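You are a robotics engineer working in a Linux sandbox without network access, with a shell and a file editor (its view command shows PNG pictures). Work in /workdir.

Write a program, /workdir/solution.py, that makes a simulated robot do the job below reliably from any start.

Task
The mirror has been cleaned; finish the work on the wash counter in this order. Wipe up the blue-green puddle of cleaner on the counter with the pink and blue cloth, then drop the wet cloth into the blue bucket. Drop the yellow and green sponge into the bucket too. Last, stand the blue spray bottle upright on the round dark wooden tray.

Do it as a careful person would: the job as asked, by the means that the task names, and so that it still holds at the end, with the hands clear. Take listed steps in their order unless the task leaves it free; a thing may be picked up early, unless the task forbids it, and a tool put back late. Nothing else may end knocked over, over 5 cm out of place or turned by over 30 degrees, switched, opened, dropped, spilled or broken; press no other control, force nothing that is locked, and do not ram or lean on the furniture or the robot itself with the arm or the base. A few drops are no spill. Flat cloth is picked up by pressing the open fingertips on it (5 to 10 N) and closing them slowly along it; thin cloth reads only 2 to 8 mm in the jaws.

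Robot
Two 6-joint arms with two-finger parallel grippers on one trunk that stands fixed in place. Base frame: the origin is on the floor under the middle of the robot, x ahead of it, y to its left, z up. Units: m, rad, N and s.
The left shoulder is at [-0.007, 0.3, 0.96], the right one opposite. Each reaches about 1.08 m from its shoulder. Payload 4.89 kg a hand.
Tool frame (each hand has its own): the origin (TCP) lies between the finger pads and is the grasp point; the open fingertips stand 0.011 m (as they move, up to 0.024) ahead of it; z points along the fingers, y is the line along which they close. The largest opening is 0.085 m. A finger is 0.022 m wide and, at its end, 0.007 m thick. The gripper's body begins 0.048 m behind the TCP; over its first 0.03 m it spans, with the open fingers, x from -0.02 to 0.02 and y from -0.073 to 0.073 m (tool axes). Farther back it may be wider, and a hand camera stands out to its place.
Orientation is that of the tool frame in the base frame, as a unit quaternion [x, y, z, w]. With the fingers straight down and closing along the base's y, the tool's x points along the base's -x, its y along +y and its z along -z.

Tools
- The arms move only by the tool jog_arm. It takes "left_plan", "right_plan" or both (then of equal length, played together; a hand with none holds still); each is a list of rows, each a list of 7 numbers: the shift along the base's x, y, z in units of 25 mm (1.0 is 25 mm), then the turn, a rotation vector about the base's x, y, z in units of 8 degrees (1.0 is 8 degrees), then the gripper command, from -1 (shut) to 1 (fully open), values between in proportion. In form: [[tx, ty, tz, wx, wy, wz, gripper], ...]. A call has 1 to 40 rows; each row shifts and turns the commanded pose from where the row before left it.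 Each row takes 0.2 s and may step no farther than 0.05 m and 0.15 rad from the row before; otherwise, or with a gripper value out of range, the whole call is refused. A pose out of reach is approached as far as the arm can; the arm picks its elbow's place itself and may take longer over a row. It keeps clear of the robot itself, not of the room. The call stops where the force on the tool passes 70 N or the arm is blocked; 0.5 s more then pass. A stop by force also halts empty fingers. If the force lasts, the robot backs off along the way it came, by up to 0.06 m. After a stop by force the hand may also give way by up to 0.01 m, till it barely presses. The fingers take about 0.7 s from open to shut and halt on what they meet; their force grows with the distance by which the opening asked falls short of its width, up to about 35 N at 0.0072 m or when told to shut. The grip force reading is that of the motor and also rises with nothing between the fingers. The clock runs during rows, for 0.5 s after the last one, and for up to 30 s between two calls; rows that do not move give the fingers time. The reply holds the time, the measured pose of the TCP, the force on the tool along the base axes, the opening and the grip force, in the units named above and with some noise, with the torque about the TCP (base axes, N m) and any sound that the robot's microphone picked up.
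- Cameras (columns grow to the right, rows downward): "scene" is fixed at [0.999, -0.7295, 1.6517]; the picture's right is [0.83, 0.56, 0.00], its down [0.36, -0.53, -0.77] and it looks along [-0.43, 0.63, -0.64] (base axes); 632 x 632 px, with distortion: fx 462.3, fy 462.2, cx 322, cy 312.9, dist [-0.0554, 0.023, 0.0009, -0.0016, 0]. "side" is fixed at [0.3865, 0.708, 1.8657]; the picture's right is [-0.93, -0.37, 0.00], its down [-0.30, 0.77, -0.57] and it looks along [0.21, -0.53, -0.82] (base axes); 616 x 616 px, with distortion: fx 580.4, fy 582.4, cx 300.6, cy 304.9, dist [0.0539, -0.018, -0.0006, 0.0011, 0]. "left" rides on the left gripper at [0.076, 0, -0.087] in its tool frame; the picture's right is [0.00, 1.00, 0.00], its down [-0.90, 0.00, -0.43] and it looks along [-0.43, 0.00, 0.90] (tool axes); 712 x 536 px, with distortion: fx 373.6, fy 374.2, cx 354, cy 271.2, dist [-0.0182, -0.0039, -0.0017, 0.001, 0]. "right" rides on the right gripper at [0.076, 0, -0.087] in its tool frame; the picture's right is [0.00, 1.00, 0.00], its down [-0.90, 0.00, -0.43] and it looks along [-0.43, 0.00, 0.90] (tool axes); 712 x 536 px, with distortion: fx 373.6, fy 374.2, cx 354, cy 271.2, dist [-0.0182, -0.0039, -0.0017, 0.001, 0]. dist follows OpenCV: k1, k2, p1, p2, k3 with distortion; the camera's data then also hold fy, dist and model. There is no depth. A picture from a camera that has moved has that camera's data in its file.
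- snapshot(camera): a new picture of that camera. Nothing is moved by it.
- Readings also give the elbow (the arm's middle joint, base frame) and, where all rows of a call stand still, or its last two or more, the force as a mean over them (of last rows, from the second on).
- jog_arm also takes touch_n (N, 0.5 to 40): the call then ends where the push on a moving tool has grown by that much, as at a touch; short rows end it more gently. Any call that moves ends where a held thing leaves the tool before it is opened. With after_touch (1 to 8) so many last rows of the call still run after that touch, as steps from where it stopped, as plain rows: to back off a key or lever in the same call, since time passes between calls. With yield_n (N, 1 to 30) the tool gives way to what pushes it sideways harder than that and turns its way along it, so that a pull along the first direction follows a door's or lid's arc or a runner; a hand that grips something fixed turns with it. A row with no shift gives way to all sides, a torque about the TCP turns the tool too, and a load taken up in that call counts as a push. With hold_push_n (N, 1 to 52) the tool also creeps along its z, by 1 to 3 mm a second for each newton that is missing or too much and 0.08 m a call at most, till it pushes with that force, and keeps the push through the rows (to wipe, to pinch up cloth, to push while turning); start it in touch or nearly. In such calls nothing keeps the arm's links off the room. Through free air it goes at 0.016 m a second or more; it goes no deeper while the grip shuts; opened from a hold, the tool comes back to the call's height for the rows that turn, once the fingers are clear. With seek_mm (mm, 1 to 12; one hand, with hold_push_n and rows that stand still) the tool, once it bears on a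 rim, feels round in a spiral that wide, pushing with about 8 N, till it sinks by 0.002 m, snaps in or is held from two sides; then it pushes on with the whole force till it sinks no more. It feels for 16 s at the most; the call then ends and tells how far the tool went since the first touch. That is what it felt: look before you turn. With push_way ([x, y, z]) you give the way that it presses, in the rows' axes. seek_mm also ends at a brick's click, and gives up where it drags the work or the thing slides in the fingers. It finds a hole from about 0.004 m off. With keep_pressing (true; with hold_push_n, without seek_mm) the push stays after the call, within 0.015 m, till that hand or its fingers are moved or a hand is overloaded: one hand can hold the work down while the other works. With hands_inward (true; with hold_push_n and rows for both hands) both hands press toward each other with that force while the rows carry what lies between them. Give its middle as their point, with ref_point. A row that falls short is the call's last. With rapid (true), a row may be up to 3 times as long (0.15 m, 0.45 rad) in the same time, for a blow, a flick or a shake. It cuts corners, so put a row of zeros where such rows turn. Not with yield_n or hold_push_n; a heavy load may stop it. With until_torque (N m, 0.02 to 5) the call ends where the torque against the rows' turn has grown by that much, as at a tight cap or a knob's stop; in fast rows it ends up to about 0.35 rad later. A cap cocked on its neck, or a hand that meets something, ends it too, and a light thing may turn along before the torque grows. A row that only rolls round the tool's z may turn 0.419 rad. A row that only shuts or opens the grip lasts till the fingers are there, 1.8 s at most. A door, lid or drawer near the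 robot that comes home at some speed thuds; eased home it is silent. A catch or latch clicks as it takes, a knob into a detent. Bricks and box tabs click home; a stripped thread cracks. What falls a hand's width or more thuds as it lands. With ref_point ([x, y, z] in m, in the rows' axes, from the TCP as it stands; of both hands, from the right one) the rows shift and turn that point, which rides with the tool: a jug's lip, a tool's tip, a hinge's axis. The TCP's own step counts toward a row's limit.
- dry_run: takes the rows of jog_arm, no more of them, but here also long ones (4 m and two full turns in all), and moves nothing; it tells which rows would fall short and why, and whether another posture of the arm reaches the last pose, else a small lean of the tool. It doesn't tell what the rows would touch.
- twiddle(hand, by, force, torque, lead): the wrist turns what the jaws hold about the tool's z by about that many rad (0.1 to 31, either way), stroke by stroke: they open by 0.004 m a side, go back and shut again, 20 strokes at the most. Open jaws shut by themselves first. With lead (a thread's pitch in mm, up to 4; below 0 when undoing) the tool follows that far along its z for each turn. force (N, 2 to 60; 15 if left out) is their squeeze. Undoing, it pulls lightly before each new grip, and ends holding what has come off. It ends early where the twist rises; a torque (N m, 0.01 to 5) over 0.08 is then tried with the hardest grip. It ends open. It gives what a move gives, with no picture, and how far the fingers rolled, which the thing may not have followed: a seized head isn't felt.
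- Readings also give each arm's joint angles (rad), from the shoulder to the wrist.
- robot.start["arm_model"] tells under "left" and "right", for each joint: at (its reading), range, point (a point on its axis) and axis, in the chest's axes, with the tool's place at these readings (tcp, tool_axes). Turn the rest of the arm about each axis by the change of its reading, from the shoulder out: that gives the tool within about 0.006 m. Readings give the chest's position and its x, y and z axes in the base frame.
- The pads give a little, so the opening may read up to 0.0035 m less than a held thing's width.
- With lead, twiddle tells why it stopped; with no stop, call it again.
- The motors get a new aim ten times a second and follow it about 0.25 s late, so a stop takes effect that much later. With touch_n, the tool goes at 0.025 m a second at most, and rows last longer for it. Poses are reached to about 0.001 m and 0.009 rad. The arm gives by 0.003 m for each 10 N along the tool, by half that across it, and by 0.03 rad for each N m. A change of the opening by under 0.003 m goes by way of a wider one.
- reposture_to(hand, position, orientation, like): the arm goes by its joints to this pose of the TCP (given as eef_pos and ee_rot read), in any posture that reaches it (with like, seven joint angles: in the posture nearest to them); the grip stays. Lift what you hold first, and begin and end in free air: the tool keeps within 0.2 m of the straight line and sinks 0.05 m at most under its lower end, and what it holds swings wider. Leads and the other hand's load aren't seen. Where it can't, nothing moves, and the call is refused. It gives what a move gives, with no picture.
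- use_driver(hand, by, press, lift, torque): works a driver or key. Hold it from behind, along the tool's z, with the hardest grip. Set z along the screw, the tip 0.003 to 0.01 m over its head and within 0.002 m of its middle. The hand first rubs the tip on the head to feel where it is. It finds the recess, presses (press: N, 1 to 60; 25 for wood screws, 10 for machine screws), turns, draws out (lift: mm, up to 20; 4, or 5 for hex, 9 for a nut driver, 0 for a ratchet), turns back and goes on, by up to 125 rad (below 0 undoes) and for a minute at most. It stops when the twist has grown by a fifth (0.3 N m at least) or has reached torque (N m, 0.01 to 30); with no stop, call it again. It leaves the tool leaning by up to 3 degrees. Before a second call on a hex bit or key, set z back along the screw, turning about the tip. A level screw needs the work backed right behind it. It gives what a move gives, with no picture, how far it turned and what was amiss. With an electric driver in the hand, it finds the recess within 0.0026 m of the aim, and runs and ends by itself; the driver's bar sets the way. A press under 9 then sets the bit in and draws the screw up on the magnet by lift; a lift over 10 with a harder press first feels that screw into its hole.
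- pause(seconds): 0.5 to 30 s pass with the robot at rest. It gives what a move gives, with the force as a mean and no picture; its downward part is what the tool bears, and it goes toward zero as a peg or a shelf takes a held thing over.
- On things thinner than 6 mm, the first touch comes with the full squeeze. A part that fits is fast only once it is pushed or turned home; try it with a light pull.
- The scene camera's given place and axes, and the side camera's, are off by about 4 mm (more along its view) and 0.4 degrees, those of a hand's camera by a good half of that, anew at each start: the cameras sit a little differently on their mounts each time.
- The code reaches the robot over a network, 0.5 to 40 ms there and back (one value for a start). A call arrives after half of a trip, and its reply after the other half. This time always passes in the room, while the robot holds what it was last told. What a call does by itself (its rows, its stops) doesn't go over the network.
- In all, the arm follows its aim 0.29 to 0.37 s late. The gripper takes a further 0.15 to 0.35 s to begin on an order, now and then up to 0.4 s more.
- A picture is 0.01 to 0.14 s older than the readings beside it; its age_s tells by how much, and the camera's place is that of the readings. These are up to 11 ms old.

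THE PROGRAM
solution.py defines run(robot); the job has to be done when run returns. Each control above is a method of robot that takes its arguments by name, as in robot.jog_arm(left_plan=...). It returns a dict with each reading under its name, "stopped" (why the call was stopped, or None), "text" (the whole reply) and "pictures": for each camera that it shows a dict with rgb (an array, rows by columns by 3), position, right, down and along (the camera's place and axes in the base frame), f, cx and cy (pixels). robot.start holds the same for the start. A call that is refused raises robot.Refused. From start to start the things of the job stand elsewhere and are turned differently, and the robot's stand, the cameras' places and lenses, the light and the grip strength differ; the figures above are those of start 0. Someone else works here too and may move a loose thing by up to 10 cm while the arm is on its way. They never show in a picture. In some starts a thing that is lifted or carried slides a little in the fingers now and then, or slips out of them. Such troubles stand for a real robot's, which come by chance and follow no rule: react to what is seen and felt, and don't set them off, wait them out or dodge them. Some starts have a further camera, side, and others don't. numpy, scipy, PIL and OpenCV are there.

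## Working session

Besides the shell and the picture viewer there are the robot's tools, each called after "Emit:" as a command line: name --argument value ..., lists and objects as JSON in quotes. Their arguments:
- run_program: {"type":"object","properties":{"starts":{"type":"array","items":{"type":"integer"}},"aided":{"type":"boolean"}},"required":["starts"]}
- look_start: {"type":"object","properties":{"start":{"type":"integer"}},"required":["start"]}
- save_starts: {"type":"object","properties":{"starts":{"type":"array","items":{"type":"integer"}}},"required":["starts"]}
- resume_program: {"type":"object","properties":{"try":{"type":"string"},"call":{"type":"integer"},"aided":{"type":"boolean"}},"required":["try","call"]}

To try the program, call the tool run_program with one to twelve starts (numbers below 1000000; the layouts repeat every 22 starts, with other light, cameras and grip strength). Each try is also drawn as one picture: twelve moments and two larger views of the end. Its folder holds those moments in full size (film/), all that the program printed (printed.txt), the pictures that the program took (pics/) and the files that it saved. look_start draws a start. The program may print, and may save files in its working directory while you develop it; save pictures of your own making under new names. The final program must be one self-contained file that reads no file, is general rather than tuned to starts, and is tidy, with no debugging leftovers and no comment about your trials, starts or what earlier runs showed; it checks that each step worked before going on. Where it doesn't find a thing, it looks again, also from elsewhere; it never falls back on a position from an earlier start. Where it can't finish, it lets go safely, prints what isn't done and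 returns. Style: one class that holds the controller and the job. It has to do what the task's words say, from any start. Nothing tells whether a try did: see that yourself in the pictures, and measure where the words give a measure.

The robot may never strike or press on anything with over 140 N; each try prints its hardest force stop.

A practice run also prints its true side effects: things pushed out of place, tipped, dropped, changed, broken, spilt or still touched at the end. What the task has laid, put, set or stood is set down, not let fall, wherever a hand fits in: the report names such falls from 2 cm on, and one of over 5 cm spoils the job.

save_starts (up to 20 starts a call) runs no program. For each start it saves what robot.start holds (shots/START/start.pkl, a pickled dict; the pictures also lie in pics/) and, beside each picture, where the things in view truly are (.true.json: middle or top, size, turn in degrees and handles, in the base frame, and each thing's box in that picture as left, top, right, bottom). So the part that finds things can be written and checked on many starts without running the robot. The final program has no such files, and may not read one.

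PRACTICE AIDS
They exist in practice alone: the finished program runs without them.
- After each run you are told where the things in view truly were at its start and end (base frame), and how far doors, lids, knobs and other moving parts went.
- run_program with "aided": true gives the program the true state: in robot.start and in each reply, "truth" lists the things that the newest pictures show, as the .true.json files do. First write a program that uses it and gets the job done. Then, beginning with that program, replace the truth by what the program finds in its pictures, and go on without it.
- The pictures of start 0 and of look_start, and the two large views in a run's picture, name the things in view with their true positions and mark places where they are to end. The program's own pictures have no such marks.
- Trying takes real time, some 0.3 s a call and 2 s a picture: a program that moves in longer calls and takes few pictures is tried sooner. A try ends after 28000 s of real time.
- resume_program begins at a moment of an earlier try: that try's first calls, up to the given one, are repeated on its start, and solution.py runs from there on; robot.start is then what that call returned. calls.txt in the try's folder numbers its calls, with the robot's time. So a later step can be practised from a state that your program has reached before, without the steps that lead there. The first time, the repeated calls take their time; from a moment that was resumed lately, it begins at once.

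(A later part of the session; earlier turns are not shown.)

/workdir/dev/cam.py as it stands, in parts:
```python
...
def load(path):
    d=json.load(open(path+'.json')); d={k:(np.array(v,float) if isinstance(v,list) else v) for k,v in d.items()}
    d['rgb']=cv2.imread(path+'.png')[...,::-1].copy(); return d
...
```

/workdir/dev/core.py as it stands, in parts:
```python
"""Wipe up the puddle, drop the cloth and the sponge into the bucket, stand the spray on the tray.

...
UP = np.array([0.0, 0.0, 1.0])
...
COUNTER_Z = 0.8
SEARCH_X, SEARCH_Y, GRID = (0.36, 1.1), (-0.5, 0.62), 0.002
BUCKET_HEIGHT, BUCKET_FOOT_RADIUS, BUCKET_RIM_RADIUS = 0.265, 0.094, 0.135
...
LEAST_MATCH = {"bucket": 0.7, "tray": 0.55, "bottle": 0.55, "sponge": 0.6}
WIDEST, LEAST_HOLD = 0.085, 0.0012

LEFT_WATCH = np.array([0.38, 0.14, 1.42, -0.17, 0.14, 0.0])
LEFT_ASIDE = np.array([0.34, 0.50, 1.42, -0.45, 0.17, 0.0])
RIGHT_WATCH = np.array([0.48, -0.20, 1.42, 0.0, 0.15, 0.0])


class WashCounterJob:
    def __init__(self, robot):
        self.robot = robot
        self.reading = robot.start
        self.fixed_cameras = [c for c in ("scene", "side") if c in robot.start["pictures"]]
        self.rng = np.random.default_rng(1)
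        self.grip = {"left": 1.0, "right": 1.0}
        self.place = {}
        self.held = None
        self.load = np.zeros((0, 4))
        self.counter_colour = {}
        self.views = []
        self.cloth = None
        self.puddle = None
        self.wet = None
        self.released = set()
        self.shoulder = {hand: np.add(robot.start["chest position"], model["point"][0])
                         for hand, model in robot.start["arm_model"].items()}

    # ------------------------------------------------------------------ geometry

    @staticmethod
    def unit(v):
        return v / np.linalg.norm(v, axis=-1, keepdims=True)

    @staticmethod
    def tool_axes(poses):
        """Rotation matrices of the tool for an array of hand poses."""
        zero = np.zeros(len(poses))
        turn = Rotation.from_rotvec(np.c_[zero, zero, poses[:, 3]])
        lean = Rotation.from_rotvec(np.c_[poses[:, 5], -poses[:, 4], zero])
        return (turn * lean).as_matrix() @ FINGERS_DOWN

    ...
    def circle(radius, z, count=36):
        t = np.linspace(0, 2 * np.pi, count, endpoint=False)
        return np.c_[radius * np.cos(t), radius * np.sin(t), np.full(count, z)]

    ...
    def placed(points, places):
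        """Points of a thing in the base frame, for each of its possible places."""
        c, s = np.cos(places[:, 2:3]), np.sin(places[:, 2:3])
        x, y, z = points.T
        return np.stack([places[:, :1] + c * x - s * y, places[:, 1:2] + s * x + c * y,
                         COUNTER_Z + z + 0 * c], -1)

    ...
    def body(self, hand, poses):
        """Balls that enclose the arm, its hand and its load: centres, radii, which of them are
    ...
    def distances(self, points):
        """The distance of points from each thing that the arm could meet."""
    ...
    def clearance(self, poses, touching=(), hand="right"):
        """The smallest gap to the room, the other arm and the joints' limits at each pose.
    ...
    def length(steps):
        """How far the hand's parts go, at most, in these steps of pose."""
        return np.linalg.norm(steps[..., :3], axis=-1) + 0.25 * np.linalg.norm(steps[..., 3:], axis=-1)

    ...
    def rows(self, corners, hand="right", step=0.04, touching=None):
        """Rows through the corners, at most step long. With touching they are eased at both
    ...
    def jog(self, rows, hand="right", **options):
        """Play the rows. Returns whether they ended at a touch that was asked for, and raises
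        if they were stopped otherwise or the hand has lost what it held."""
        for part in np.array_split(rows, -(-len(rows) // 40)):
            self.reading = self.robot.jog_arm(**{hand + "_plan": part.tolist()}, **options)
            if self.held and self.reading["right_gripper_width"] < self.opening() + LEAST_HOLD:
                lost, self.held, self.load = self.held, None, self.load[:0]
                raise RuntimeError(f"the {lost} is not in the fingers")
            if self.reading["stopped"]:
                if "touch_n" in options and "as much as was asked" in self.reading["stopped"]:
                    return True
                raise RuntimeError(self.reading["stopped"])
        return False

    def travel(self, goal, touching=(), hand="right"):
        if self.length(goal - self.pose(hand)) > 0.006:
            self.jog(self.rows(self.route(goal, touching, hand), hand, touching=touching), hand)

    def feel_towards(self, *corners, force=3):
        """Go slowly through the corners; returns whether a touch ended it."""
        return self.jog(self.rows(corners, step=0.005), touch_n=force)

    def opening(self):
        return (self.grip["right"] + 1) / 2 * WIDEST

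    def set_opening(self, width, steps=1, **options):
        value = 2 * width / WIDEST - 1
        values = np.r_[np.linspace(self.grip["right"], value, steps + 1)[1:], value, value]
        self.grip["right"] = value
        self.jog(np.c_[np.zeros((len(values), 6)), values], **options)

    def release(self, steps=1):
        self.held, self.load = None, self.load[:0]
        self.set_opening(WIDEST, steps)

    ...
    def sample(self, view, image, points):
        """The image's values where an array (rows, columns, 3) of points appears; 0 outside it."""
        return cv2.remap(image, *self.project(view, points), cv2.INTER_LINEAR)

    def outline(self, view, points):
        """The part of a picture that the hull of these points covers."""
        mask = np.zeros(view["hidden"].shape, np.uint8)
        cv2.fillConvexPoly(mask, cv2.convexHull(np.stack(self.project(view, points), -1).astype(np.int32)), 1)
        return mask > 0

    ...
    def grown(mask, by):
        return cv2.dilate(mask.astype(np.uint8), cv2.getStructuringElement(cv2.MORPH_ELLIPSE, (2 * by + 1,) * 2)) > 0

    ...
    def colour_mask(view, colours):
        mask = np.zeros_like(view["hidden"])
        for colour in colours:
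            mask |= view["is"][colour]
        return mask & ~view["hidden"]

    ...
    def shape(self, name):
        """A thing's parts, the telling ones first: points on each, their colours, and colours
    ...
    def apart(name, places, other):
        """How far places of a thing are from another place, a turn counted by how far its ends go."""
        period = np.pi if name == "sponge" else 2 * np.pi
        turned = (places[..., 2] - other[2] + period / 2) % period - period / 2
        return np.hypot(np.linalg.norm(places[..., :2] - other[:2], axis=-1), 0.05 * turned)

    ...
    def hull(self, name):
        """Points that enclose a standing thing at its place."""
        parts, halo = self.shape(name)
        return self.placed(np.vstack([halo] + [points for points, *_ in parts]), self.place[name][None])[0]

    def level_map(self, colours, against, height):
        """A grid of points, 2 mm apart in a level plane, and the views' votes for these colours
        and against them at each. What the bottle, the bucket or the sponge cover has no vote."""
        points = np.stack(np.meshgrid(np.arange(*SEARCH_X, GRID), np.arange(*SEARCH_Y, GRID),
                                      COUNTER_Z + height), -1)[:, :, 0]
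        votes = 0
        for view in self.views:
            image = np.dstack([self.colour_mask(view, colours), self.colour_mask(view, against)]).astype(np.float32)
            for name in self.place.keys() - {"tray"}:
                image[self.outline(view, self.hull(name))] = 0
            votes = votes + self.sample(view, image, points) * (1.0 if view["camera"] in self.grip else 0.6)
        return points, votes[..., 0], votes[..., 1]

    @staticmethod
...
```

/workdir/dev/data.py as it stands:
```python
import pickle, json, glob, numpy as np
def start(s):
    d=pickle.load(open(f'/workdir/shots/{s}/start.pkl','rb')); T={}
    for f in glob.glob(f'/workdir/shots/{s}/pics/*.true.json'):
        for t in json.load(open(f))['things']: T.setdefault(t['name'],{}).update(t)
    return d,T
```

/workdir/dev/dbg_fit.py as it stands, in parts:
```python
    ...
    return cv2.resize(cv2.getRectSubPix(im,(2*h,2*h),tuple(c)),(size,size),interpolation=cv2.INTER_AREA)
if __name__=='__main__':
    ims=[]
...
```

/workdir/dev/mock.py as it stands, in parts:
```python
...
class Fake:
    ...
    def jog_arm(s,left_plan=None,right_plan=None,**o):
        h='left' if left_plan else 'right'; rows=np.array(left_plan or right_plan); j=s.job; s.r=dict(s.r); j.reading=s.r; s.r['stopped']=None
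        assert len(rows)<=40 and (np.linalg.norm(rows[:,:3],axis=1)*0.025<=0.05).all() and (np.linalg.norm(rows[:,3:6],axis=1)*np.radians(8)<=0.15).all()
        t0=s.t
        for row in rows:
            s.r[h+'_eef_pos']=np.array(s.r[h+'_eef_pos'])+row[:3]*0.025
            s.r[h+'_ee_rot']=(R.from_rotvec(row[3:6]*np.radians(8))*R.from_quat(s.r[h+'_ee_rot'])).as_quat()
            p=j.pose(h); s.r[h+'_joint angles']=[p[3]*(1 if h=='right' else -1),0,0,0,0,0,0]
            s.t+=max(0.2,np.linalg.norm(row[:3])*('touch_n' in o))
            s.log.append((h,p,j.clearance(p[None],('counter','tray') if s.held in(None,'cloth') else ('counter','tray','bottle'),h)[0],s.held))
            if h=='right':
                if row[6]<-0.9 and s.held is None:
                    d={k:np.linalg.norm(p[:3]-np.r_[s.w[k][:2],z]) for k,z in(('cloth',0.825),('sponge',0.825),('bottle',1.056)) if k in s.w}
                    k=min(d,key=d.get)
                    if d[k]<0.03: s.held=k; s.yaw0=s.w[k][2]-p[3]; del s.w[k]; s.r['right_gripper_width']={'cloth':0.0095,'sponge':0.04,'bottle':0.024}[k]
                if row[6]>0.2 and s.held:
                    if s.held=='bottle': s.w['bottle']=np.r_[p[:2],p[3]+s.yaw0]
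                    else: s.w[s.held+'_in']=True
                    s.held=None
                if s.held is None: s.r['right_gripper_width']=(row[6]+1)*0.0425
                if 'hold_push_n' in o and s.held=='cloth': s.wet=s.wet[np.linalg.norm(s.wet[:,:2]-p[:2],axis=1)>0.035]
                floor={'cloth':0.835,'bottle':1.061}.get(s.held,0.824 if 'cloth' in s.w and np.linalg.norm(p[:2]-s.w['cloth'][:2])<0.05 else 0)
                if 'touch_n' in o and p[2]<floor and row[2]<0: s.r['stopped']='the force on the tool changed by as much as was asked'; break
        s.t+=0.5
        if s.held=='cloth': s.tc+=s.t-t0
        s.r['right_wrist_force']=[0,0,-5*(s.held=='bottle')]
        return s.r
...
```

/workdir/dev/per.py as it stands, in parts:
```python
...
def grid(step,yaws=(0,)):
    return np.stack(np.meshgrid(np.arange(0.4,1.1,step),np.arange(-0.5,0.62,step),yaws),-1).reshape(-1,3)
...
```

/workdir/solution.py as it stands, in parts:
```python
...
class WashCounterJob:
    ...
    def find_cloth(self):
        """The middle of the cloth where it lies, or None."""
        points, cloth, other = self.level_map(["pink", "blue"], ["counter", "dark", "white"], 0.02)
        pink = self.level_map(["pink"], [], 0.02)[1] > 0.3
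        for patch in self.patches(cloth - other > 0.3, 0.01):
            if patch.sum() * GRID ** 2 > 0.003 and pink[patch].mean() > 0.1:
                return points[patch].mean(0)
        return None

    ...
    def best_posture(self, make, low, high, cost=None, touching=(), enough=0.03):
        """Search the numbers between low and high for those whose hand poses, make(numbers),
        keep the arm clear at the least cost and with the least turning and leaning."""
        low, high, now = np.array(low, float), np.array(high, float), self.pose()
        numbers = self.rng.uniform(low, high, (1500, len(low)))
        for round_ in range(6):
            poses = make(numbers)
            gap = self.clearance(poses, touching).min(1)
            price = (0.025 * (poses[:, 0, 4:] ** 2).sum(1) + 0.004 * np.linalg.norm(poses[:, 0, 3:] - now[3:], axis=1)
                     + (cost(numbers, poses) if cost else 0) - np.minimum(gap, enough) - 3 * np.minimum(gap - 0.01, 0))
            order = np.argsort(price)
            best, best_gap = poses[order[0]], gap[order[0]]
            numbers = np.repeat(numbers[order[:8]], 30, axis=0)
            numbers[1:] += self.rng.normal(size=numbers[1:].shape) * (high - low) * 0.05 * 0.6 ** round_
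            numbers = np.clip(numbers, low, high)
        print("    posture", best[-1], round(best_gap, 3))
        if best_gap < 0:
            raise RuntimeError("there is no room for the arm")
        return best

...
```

```bash
cd /workdir && python3 - <<'E'
s=open('dev/core.py').read()
def rep(a,b):
    global s
    assert s.count(a)==1,a
    s=s.replace(a,b)
rep('''            if self.held and self.reading["right_gripper_width"] < self.opening() + LEAST_HOLD:''','''            if self.held and self.reading["right_gripper_width"] < THINNEST_HOLD:''')
rep('''    def opening(self):
        return (self.grip["right"] + 1) / 2 * WIDEST

''','')
rep('''WIDEST, LEAST_HOLD = 0.085, 0.0012
''','''COLOURS = {"cloth": ["reddish"], "sponge": ["green", "yellow"]}
DROPLET_AREA = 7e-5

WIDEST, THINNEST_HOLD = 0.085, 0.001
CAMERA_PLACE, CAMERA_ALONG = np.array([0.076, 0.0, -0.087]), np.array([-0.43, 0.0, 0.9])
TURNS = (-3.1, 3.9)
CLOTH_BALLS = np.array([(x, 0, 0.03, 0.035) for x in (-0.055, 0, 0.055)])
SPONGE_BALLS = np.array([(x, 0, 0.008, 0.034) for x in (-0.022, 0.022)])
HEAD_GRASP_HEIGHT, CARRY_HEIGHT = 0.256, 0.047
ATTEMPTS, WIPING_ROUNDS = 7, 5
''')
old=s[s.index("LEFT_WATCH ="):s.index("\n\nclass Wash")]
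rep(old,'''LEFT_ASIDE = np.array([0.34, 0.50, 1.42, -0.45, 0.17, 0.0])
LOOKOUTS = np.array([[[0.38, 0.14, 1.42, -0.17, 0.14, 0.0], [0.48, -0.20, 1.42, 0.0, 0.15, 0.0]],
                     [[0.52, 0.22, 1.33, -0.5, 0.15, 0.0], [0.52, -0.38, 1.33, 0.4, 0.1, 0.0]],
                     [[0.34, 0.50, 1.42, -0.45, 0.17, 0.0], [0.66, -0.12, 1.28, 0.0, -0.2, 0.0]]])
LEFT_WATCH, RIGHT_WATCH = LOOKOUTS[0]
''')
rep('''        self.puddle = None
        self.wet = None
        self.released = set()
''','''        self.wet = self.near_puddle = self.puddle_size = None
        self.binned = set()
        self.grid = np.stack(np.meshgrid(np.arange(*SEARCH_X, GRID), np.arange(*SEARCH_Y, GRID), COUNTER_Z), -1)[:, :, 0]
''')
old=s[s.index("    def level_map("):s.index("    @staticmethod\n    def patches")]
rep(old,'''    def level_map(self, colours, against, height):
        """The views' votes for these colours and against them, on the grid raised to this height.
        What the bottle, the bucket or the sponge cover has no vote."""
        votes = 0
        for view in self.views:
            image = np.dstack([self.colour_mask(view, colours), self.colour_mask(view, against)]).astype(np.float32)
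            for name in self.place.keys() - {"tray"}:
                image[self.outline(view, self.hull(name))] = 0
            weight = 1.0 if view["camera"] in self.grip else 0.6
            votes = votes + weight * self.sample(view, image, self.grid + height * UP)
        return votes[..., 0], votes[..., 1]

''')
open('dev/core.py','w').write(s)
E
cat > dev/job.py <<'E'

    def find_cloth(self):
        """The middle of the cloth where it lies, or None."""
        cloth, other = self.level_map(["pink", "blue"], ["counter", "dark", "white"], 0.02)
        pink = self.level_map(["pink"], [], 0.02)[0] > 0.3
        for patch in self.patches(cloth - other > 0.3, 0.01):
            if patch.sum() * GRID ** 2 > 0.003 and pink[patch].mean() > 0.1:
                return self.grid[patch].mean(0) + 0.02 * UP
        return None

    def find_puddle(self):
        """Map the puddle and the bare counter round it; returns whether there is one."""
        wet, dry = self.level_map(["puddle"], ["dry"], 0.0)
        bare = (dry > 0.3) & (wet < 0.3)
        for patch in self.patches(wet - dry > 0.3, 0.008):
            border = self.grown(patch, 10) & ~self.grown(patch, 6)
            if patch.sum() * GRID ** 2 > 0.002 and bare[border].mean() > 0.5:
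                self.wet, self.puddle_size = patch, patch.sum()
                self.near_puddle = self.grown(patch, 50) & ~self.grown(~bare & ~self.grown(patch, 8), 3)
                return True
        return False

    def wet_patches(self):
        """What is still wet, as groups of points, the largest first; droplets are left out."""
        groups = [self.grid[patch & self.wet] for patch in self.patches(self.grown(self.wet, 8), GRID)]
        return sorted((group for group in groups if len(group) * GRID ** 2 > DROPLET_AREA), key=len, reverse=True)

    def locate(self, name):
        """Find a thing anywhere on the counter in the newest views; returns whether it is there."""
        if name == "puddle":
            return self.find_puddle()
        if name == "cloth":
            self.cloth = self.find_cloth()
            return self.cloth is not None
        place, match = self.fit(name)
        if match > LEAST_MATCH[name]:
            self.place[name] = place
        return match > LEAST_MATCH[name]

    def survey(self):
        """Find all that should be on the counter, looking from other places for what is missing."""
        missing = [name for name in ("bucket", "tray", "bottle", "sponge", "cloth") if name not in self.binned | {self.held}]
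        missing += ["puddle"] * (self.wet is None)
        for index, (left, right) in enumerate(LOOKOUTS):
            self.travel(left, hand="left")
            if not self.held:
                self.travel(right)
            self.look("right", "left", *self.fixed_cameras * bool(index or self.held))
            missing = [name for name in missing if not self.locate(name)]
            if not missing:
                break
        if "sponge" in missing:
            self.place.pop("sponge", None)
        if set(missing) - set(COLOURS):
            raise RuntimeError("not found: " + ", ".join(missing))

    def follow(self, target=None, close=False):
        """Look again and follow what has been moved; returns whether anything has. The target is
        measured anew and must be seen. With close, only the right hand looks, and only at it."""
        self.look("right", *(() if close else ("left", *self.fixed_cameras)))
        moved = False
        for name in self.place.keys() & {target} if close else self.place:
            place, match = self.fit(name, self.place[name])
            if match < LEAST_MATCH[name]:
                if name == target:
                    raise RuntimeError(f"the {name} is no longer where it was")
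                continue
            shifted = self.apart(name, place, self.place[name]) > 0.02
            if shifted or name == target:
                self.place[name] = place
            moved |= shifted
        if target == "cloth":
            before, self.cloth = self.cloth, self.find_cloth()
            if self.cloth is None:
                raise RuntimeError("the cloth is no longer where it was")
            moved |= np.linalg.norm(self.cloth - before) > 0.03
        return moved

    def sponge_in_fingers(self):
        self.look("right")
        view, pose = self.views[0], self.pose()
        between = pose[:3] + self.circle(0.012, 0.005, 12) @ self.tool_axes(pose[None])[0].T
        mask = view["is"]["green"] | view["is"]["yellow"]
        return self.sample(view, mask.astype(np.float32), between[None]).mean() > 0.3

    def seen_in_bucket(self, name):
        """Whether the right hand, above the bucket, sees the thing down in it and not higher up."""
        self.look("right")
        view, place = self.views[0], self.place["bucket"][None]
        bottom = self.outline(view, self.placed(np.vstack([self.circle(0.1, 0), self.circle(0.115, 0.11)]), place)[0])
        rim = self.outline(view, self.placed(self.circle(BUCKET_RIM_RADIUS - 0.015, BUCKET_HEIGHT), place)[0])
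        down = self.colour_mask(view, COLOURS[name]) & bottom & rim
        up = self.colour_mask(view, ["pink"] if name == "cloth" else COLOURS[name]) & rim & ~bottom
        return down.sum() > 200 and up.sum() < 2000

    # ------------------------------------------------------------------ choosing postures

    def best_posture(self, make, ranges, cost=None, touching=(), enough=0.03):
        """Search numbers in these ranges for those whose hand poses, make(numbers), keep the arm
        clear at the least cost and with the least turning and leaning. Returns those poses."""
        (low, high), now = np.transpose(ranges), self.pose()
        numbers = self.rng.uniform(low, high, (1500, len(low)))
        for round_ in range(8):
            poses = make(numbers)
            gap = self.clearance(poses, touching).min(1)
            turning = np.linalg.norm(poses[:, 0, 3:] - now[3:], axis=1)
            price = (0.025 * (poses[:, 0, 4:] ** 2).sum(1) + 0.003 * turning + 0.01 * np.minimum(turning, 0.4)
                     + (cost(numbers, poses) if cost else 0) - np.minimum(gap, enough) - 3 * np.minimum(gap - 0.015, 0))
            order = np.argsort(price)
            best, best_gap = poses[order[0]], gap[order[0]]
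            kept = numbers[order[:12 if round_ < 2 else 4]]
            nearby = np.repeat(kept, 40, axis=0)
            nearby += self.rng.normal(size=nearby.shape) * (high - low) * 0.08 * 0.65 ** round_
            numbers = np.vstack([kept, np.clip(nearby, low, high)])
        if best_gap < 0.002:
            raise RuntimeError("there is no room for the arm")
        return best

    @staticmethod
    def at(positions, angles):
        """For each set of angles, the hand poses at its row of positions."""
        return np.concatenate([positions, np.repeat(angles[:, None], positions.shape[1], 1)], 2)

    def approach_line(self, poses, backs, ups=0.0):
        """For each pose, those that stand back from it along the fingers and above it."""
        along = self.tool_axes(poses)[:, None, :, 2]
        return self.at(poses[:, None, :3] - np.c_[backs] * along + np.outer(ups, UP), poses[:, 3:])

    def grasps_across(self, name, height, angles):
        """Grasps of a thing across its narrow side, turned as near to these angles as that allows."""
        x, y, turn = self.place[name]
        poses = np.c_[np.tile([x, y, COUNTER_Z + height], (len(angles), 1)), angles]
        poses[:, 3] = turn + np.pi * np.round((poses[:, 3] - turn) / np.pi)
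        return poses

    def raised(self, height):
        return self.pose() + np.r_[height * UP, 0, 0, 0]

    def arrive(self, plan, target=None):
        """Go to the first pose of a plan and look, till everything has stayed where it was seen."""
        for _ in range(4):
            poses = plan()
            self.travel(poses[0])
            if not self.follow(target):
                return plan() if target else poses
        raise RuntimeError("things keep moving")

    def close_in(self, plan, target, touching):
        """Bring the open fingers to the plan's second pose and take a close look at the target."""
        self.travel(self.arrive(plan, target)[1], touching)
        if self.follow(target, close=True):
            raise RuntimeError(f"the {target} has been moved")
        poses = plan()
        self.travel(poses[1], touching)
        return poses

    def reach_round(self, plan, target, touching):
        """Put the open fingers round the target, at the plan's third pose."""
        poses = self.close_in(plan, target, touching)
        if self.feel_towards(poses[2], force=4) or self.follow(target, close=True):
            self.jog(self.rows(poses[1:2], step=0.015))
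            raise RuntimeError(f"the {target} is not between the fingers")
        return poses

    # ------------------------------------------------------------------ the cloth and the puddle

    def take_cloth(self):
        touching = ("counter", "tray")

        def make(angles):
            pinches = np.c_[np.tile(self.cloth, (len(angles), 1)), angles, np.zeros(len(angles))]
            return self.approach_line(pinches, (0.1, 0, 0), (0.05, 0.05, 0))

        poses = self.close_in(lambda: self.best_posture(make, [TURNS, (-0.95, 0.95)], None, touching), "cloth", touching)
        if not self.feel_towards(poses[2] - np.r_[0.02 * UP, 0, 0, 0], force=4):
            raise RuntimeError("the fingers did not meet the cloth")
        self.set_opening(0, 10, hold_push_n=6, push_way=[0, 0, -1])
        self.held, self.load = "cloth", CLOTH_BALLS
        self.jog(self.rows([self.raised(0.05), poses[0]], step=0.02))

    def spiral(self, wet):
        """A path that circles a wet patch and winds in to its middle, so that the liquid which the
        cloth pushes before it is wiped over again. It keeps a little off the things nearby."""
        middle = wet[:, :2].mean(0)
        axes = np.linalg.svd(wet[:, :2] - middle, full_matrices=False)[2]
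        local = (wet[:, :2] - middle) @ axes.T
        angles = np.linspace(0, 4 * np.pi, 17)
        winding = np.interp(angles, [0, 2.25 * np.pi, 3 * np.pi, 4 * np.pi], [1, 0.95, 0.5, 0.1])
        radii = np.maximum(0.45 * np.ptp(local, axis=0), 0.011)
        path = (local.max(0) + local.min(0)) / 2 + winding[:, None] * radii * np.c_[np.cos(angles), np.sin(angles)]
        shifts = np.vstack([self.circle(radius, 0, 24) for radius in np.arange(0, 0.06, 0.005)])
        spots = np.c_[middle + path @ axes, np.full(len(path), COUNTER_Z + 0.028)][:, None] + shifts
        gaps = [gap for name, gap in self.distances(spots).items() if name in self.place]
        return spots[np.arange(len(spots)), np.minimum(np.min(gaps, 0), 0.028).argmax(1)]

    def wipe(self, wet):
        def plan():
            path = self.spiral(wet)
            path = np.vstack([path[0] + 0.08 * UP, path])

            def make(numbers):
                """Where the arm has no room, the path may be shifted and drawn in towards its end.
                The cloth bears on the counter ahead of leaning fingers."""
                ahead = 0.035 * self.tool_axes(np.c_[np.zeros((len(numbers), 3)), numbers[:, :3]])[:, :2, 2]
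                spots = np.tile(path, (len(numbers), 1, 1))
                spots[..., :2] += (numbers[:, 3:5] - ahead)[:, None] + numbers[:, 5, None, None] * (path[-1] - path)[:, :2]
                return self.at(spots, numbers[:, :3])

            self.load = CLOTH_BALLS * [1, 1, 0.5, 0.1]
            try:
                return self.best_posture(
                    make, [TURNS, (-0.95, 0.95), (-0.95, 0.95), (-0.03, 0.03), (-0.03, 0.03), (0, 0.6)],
                    lambda numbers, _: 1.5 * np.hypot(*numbers[:, 3:5].T) + 0.06 * numbers[:, 5], ("counter",), 0.025)
            finally:
                self.load = CLOTH_BALLS

        poses = self.arrive(plan)
        self.jog(self.rows([poses[1] + np.r_[0.035 * UP, 0, 0, 0]], step=0.02))
        if not self.feel_towards(poses[1] - np.r_[0.025 * UP, 0, 0, 0]):
            raise RuntimeError("the cloth did not meet the counter")
        poses[:, 2] = self.pose()[2]
        self.jog(self.rows(poses[2:], step=0.009), hold_push_n=5, push_way=[0, 0, -1])
        self.jog(self.rows([self.raised(0.075)], step=0.02))

    def inspect_counter(self):
        """Hold the cloth out of the left hand's sight, towards the tray, and see what is still wet.
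        What is hidden counts as it was."""
        now, left = self.pose(), self.pose("left")
        eye = left[:3] + self.tool_axes(left[None])[0] @ CAMERA_PLACE
        area = self.grid[self.grown(self.wet, 20)]
        sights = self.unit(area[::len(area) // 30 + 1] - eye)

        def make(numbers):
            towards_tray = numbers[:, :1] * (self.place["tray"][:2] - now[:2])
            return (now + np.c_[towards_tray, numbers[:, 1:]])[:, None]

        def cost(_, poses):
            centres, radii, *_ = self.body("right", poses[:, 0])
            squares = ((centres - eye) ** 2).sum(-1)[..., None] - ((centres - eye) @ sights.T) ** 2
            return 0.15 * (squares < (radii[:, None] + 0.02) ** 2).any(1).mean(1) + 0.08 * self.length(poses[:, 0] - now)

        self.travel(self.best_posture(make, [(0, 1), (0.03, 0.35), (-1, 1), (-0.6, 0.6), (-0.6, 0.6)], cost, (), 0.04)[0])
        self.follow()
        wet, dry = self.level_map(["wet"], ["dry"], 0.0)
        self.wet = self.near_puddle & ((wet - dry > 0.3) | self.wet & (wet + dry < 0.1))

    def wipe_up(self):
        self.travel(LEFT_WATCH, hand="left")
        for _ in range(WIPING_ROUNDS):
            patches = self.wet_patches()
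            if not patches:
                return
            if not self.held:
                if self.cloth is None:
                    raise RuntimeError("the cloth is not found")
                self.take_cloth()
            for patch in patches[:4]:
                self.wipe(patch)
            self.inspect_counter()
        if self.wet.sum() > 0.05 * self.puddle_size:
            raise RuntimeError("the counter is still wet")

    # ------------------------------------------------------------------ the bucket

    def take_sponge(self):
        touching = ("counter", "sponge")

        def plan():
            return self.best_posture(
                lambda angles: self.approach_line(self.grasps_across("sponge", 0.026, angles), (0.14, 0.055, 0)),
                [TURNS, (-0.95, 0.95), (-0.2, 0.2)], lambda angles, _: 0.3 * angles[:, 2] ** 2, touching)

        poses = self.reach_round(plan, "sponge", touching)
        for width in np.arange(0.049, 0.015, -0.007):
            self.set_opening(width)
            if self.reading["right_gripper_width"] > width + 0.0015:
                break
        self.jog(self.rows([self.raised(0.015), poses[1] + np.r_[0.015 * UP, 0, 0, 0]], step=0.015))
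        if not self.sponge_in_fingers():
            raise RuntimeError("the sponge is not in the fingers")
        self.held, self.load = "sponge", SPONGE_BALLS
        del self.place["sponge"]

    def bucket_poses(self):
        """A pose above the bucket from which the hand's camera sees into it, and one below that,
        as low as the arm has room for, with the load in the middle of the opening."""
        middle, rim = np.r_[self.place["bucket"][:2], COUNTER_Z], COUNTER_Z + BUCKET_HEIGHT

        def make(numbers):
            low = np.c_[np.tile(middle[:2], (len(numbers), 1)), numbers]
            low[:, :2] -= 0.02 * self.tool_axes(low)[:, :2, 2]
            high = low.copy()
            high[:, 2] = rim + 0.115
            return np.stack([high, low], 1)

        def cost(numbers, poses):
            axes = self.tool_axes(poses[:, 0])
            sight = self.unit(middle - poses[:, 0, :3] - axes @ CAMERA_PLACE)
            off_centre = np.arccos(np.clip((sight * (axes @ CAMERA_ALONG)).sum(1), -1, 1))
            return 0.25 * numbers[:, 0] + 0.1 * np.maximum(off_centre - 0.4, 0)

        return self.best_posture(make, [(rim - 0.08, rim + 0.07), TURNS, (-1.15, 1.15), (-1.15, 1.15)], cost, (), 0.025)

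    def put_in_bucket(self, name):
        self.travel(LEFT_ASIDE, hand="left")
        if not self.held and name == "sponge" and "sponge" in self.place:
            self.take_sponge()
        elif not self.held and name == "cloth" and self.cloth is not None:
            self.take_cloth()
        poses = self.arrive(self.bucket_poses, "bucket")
        self.travel(poses[0])
        for shake in range(3):
            if shake or self.held:
                self.jog(self.rows(poses[1:], step=0.025, touching=()))
                if shake:
                    self.set_opening(0)
                self.release()
                self.jog(self.rows(poses[:1], step=0.025))
            if self.seen_in_bucket(name):
                self.binned.add(name)
                return
        raise RuntimeError(f"the {name} is not in the bucket")

    # ------------------------------------------------------------------ the bottle

    def bottle_on_tray(self):
        return np.linalg.norm(self.place["bottle"][:2] - self.place["tray"][:2]) < 0.035

    def take_bottle(self):
        """Grip the spray's head by its flat sides, clear of the trigger, at a lean of the hand that
        also reaches the tray."""
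        def make(numbers):
            grasps = self.grasps_across("bottle", HEAD_GRASP_HEIGHT, numbers[:, :3])
            ends = grasps.copy()
            ends[:, :2] = self.place["tray"][:2]
            ends[:, 3] += numbers[:, 3]
            return np.concatenate([self.approach_line(grasps, (0.14, 0.055, 0)),
                                   self.approach_line(ends, (0.08, 0, 0), (0, 0, CARRY_HEIGHT))], 1)

        def plan():
            return self.best_posture(make, [TURNS, (-0.65, 0.65), (0, 0), (-2.5, 2.5)],
                                     lambda numbers, _: 0.003 * abs(numbers[:, 3]), ("bottle",))

        self.reach_round(plan, "bottle", ("bottle",))
        self.set_opening(0, 5)
        if not 0.018 < self.reading["right_gripper_width"] < 0.03:
            self.release()
            raise RuntimeError("the fingers did not close on the spray's head")
        self.held = "bottle"
        del self.place["bottle"]
        self.jog(self.rows([self.raised(CARRY_HEIGHT)], step=0.015))

    def stand_bottle(self):
        self.travel(LEFT_WATCH, hand="left")
        if not self.held:
            if self.bottle_on_tray():
                return
            self.take_bottle()

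        def make(numbers):
            ends = np.tile(self.pose(), (len(numbers), 1))
            ends[:, :2] = self.place["tray"][:2] + numbers[:, :2]
            ends[:, 3] += numbers[:, 2]
            return self.approach_line(ends, (0, 0), (0, -CARRY_HEIGHT))

        for _ in range(4):
            end = self.best_posture(make, [(-0.02, 0.02), (-0.02, 0.02), (-2.5, 2.5)],
                                    lambda numbers, _: 1.5 * np.hypot(*numbers[:, :2].T))[0]
            self.jog(self.rows([end], step=0.025, touching=()))
            if not self.follow("tray"):
                break
        else:
            raise RuntimeError("the tray keeps moving")
        if not self.feel_towards(self.raised(-CARRY_HEIGHT - 0.01)):
            raise RuntimeError("the spray did not meet the tray")
        self.release(5)
        self.place["bottle"] = self.pose()[[0, 1, 3]]
        self.jog(self.rows(self.approach_line(self.pose()[None], (0.09,))[0], step=0.02))
        self.survey()
        if not self.bottle_on_tray():
            raise RuntimeError("the spray does not stand on the tray")

    # ------------------------------------------------------------------ the whole job

    def recover(self):
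        """After a mishap, find out what the hand still holds, and draw an empty hand back."""
        if self.held == "sponge" and not self.sponge_in_fingers():
            self.held, self.load = None, self.load[:0]
        if not self.held:
            touching = ("counter", *self.place)
            back = self.approach_line(self.pose()[None], (0.06,), (0.01,))[0]
            if self.pose()[2] < COUNTER_Z + 0.35 and self.clearance(back, touching)[0] > 0.005:
                self.jog(self.rows(back, step=0.02))
            self.travel(RIGHT_WATCH)
            self.release()

    def persist(self, title, step):
        """Try a step till it has worked, taking stock anew after each mishap."""
        for attempt in range(ATTEMPTS):
            try:
                if attempt:
                    self.recover()
                if attempt or not self.place:
                    self.survey()
                step()
                return True
            except (RuntimeError, self.robot.Refused) as mishap:
                print(f"While trying to {title}: {mishap}")
        return False

    def let_go(self):
        """Lower what the hand holds as far as there is room, open the fingers and draw back."""
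        if self.held:
            below = self.approach_line(self.pose()[None], np.zeros(60), -0.01 * np.arange(60))[0]
            free = (self.clearance(below, ("counter", "tray")) > 0) & (below[:, 2] > COUNTER_Z + 0.02)
            self.feel_towards(below[max(free.argmin() - 1, 0)])
            self.release(5)
        self.recover()

    def run(self):
        steps = [("wipe up the puddle", self.wipe_up),
                 ("drop the cloth into the bucket", lambda: self.put_in_bucket("cloth")),
                 ("drop the sponge into the bucket", lambda: self.put_in_bucket("sponge")),
                 ("stand the spray on the tray", self.stand_bottle)]
        while steps and self.persist(*steps[0]):
            steps.pop(0)
        if not steps:
            print("The job is done.")
            return
        print("Not done: " + "; ".join(title for title, _ in steps))
        try:
            self.let_go()
        except (RuntimeError, self.robot.Refused) as mishap:
            print(f"While letting go: {mishap}")


def run(robot):
    WashCounterJob(robot).run()
E
cat > dev/log.py <<'E'


import time, pickle, sys, traceback, builtins
np.set_printoptions(precision=3, suppress=True, linewidth=200)
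_log=None
def note(*a):
    global _log
    _log=_log or open('log.txt','w'); builtins.print(*a,file=_log,flush=True)
def print(*a): builtins.print(*a); note('!!',*a)
class Logged:
    def __init__(s, r): s.r=r; s.start=r.start; s.Refused=r.Refused; s.n=0; s.known={}; s.last=r.start
    def __getattr__(s, name):
        def call(**k):
            t=time.time(); st=getattr(s.r,name)(**k); s.n+=1
            if name=='snapshot':
                pickle.dump({a:b for a,b in s.last.items() if a not in('pictures','arm_model')}, open(f"reading_{s.n:03d}.pkl",'wb'))
                for th in st.get('truth') or []:
                    if th['name'] not in('cleaning cloth','bucket','sponge','glass cleaner spray','round tray') or th['name']=='round tray' and 'top' not in th: continue
                    c=np.array(th.get('centre',th.get('top')))
                    if th['name'] not in s.known or np.linalg.norm(c-s.known[th['name']])>0.002:
                        s.known[th['name']]=c; note(f"  TRUE#{s.n} {th['name']} {c} yaw {th.get('yaw')} tilt {th.get('tilt')}")
            elif 'clock' in st:
                s.last=st
                h='left' if 'left_plan' in k and 'right_plan' not in k else 'right'
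                o={a:b for a,b in k.items() if 'plan' not in a and a!='push_way'}
                ex=[l for l in st['text'].split('\n') if not l.startswith(('left','right','chest','clock','stopped in'))]
                note(f"#{s.n} {h[0]}{len(k.get(h+'_plan',[]))} t={st['clock']} ({time.time()-t:.0f}s) {st[h+'_eef_pos']} F={st[h+'_wrist_force']} T={st[h+'_wrist_torque']} w={st[h+'_gripper_width']}/{st[h+'_gripper_force']} {o or ''} {(st['stopped'] or '')[:160]} {ex or ''}")
            return st
        return call
def spy(name,show):
    f=getattr(WashCounterJob,name)
    def g(self,*a,**k):
        r=f(self,*a,**k); note('   ',show(self,a,r)); return r
    setattr(WashCounterJob,name,g)
spy('fit',lambda j,a,r:f"{a[0]} {r[0]} {r[1]:.2f}")
spy('best_posture',lambda j,a,r:f"posture {r[-1]} {j.clearance(r,a[3] if len(a)>3 else ()).min():.3f}")
spy('find_cloth',lambda j,a,r:f"cloth {r}")
spy('spiral',lambda j,a,r:f"path {r[:,:2].round(3).tolist()}")
spy('wet_patches',lambda j,a,r:f"wet left {j.wet.sum()} {[(len(p),p.mean(0)[:2].round(3).tolist()) for p in r]}")
spy('seen_in_bucket',lambda j,a,r:f"in bucket {a[0]} {r}")
spy('sponge_in_fingers',lambda j,a,r:f"sponge in fingers {r}")
def run(robot):
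    WashCounterJob(Logged(robot)).run()
E
cat > dev/t_mock.py <<'E'
from mock import *
import types
S=types.ModuleType('S'); exec(open('/workdir/dev/core.py').read()+open('/workdir/dev/job.py').read(),S.__dict__)
class J(S.WashCounterJob):
    gaps=None
    def look(s,*c): pass
    def fit(s,name,near=None):
        w=s.robot.w
        return (w[name].copy(),0.9) if name in w else (np.zeros(3),0)
    def find_cloth(s): return np.r_[s.robot.w['cloth'][:2],0.82] if 'cloth' in s.robot.w else None
    def level_map(s,*a):
        m=np.zeros(s.grid.shape[:2]); ij=np.round((s.robot.wet[:,:2]-s.grid[0,0,:2])/0.002).astype(int); m[ij[:,1],ij[:,0]]=1
        return m,1-m
    def sponge_in_fingers(s): return s.robot.held=='sponge'
    def seen_in_bucket(s,n): return n+'_in' in s.robot.w
    def best_posture(s,*a):
        r=super().best_posture(*a); g=int(1000*s.clearance(r,a[3] if len(a)>3 else ()).min()); who=sys._getframe(1).f_code.co_qualname.split('.')[1]
        s.gaps.setdefault(who,[]).append(g); s.poses.append((who,r[-1].round(2).tolist(),g)); return r
if __name__=='__main__':
  for n in map(int,sys.argv[1:] or range(22)):
    f=Fake(n); j=J(f); j.gaps={}; j.poses=[]; f.job=j; out=io.StringIO(); t=time.time()
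    with contextlib.redirect_stdout(out): j.run()
    open(f'/tmp/mock{n}.txt','w').write('\n'.join(map(str,j.poses)))
    print(n,'sim %.0f cloth %.0f cpu %.0f'%(f.t,f.tc,time.time()-t),' '.join(f"{k[:9]} {min(v)}" for k,v in j.gaps.items()),'wipes',len(j.gaps.get('wipe',[])),out.getvalue().replace('\n','|')[:300])
E
python3 - <<'E'
s=open('/workdir/dev/mock.py').read()
s=s.replace("if row[6]<-0.9 and s.held is None:","if row[6]<0.17 and s.held is None:").replace("if d[k]<0.03: s.held=k;","if d[k]<0.03 and (k=='sponge' or row[6]<-0.9): s.held=k;").replace("'sponge':0.04,","'sponge':0.052,")
s=s.replace("s.wet=s.wet[np.linalg.norm(s.wet[:,:2]-p[:2],axis=1)>0.035]","s.wet=s.wet[np.linalg.norm(s.wet[:,:2]-p[:2]-0.035*j.tool_axes(p[None])[0,:2,2],axis=1)>0.03]")
s=s.replace("d={k:np.linalg.norm(p[:3]-np.r_[s.w[k][:2],z]) for k,z in(('cloth',0.825),('sponge',0.825),('bottle',1.056)) if k in s.w}","d={'':9,**{k:np.linalg.norm(p[:3]-np.r_[s.w[k][:2],z]) for k,z in(('cloth',0.825),('sponge',0.825),('bottle',1.056)) if k in s.w}}")
open('/workdir/dev/mock.py','w').write(s)
E
cd dev; (python3 t_mock.py 0 1 2 3 4 5 6 7 8 9 10 > /tmp/m1 2>&1 & python3 t_mock.py 11 12 13 14 15 16 17 18 19 20 21 > /tmp/m2 2>&1; wait); cat /tmp/m1 /tmp/m2
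```

```text
Traceback (most recent call last):
  File "/workdir/dev/t_mock.py", line 22, in <module>
    with contextlib.redirect_stdout(out): j.run()
                                          ~~~~~^^
  File "<string>", line 941, in run
  File "<string>", line 921, in persist
  File "<string>", line 939, in <lambda>
  File "<string>", line 823, in put_in_bucket
  File "<string>", line 789, in take_sponge
  File "<string>", line 675, in reach_round
  File "<string>", line 666, in close_in
IndexError: index 1 is out of bounds for axis 0 with size 1
Traceback (most recent call last):
  File "/workdir/dev/t_mock.py", line 22, in <module>
    with contextlib.redirect_stdout(out): j.run()
                                          ~~~~~^^
  File "<string>", line 941, in run
  File "<string>", line 921, in persist
  File "<string>", line 939, in <lambda>
  File "<string>", line 823, in put_in_bucket
  File "<string>", line 789, in take_sponge
  File "<string>", line 675, in reach_round
  File "<string>", line 666, in close_in
IndexError: index 1 is out of bounds for axis 0 with size 1
```

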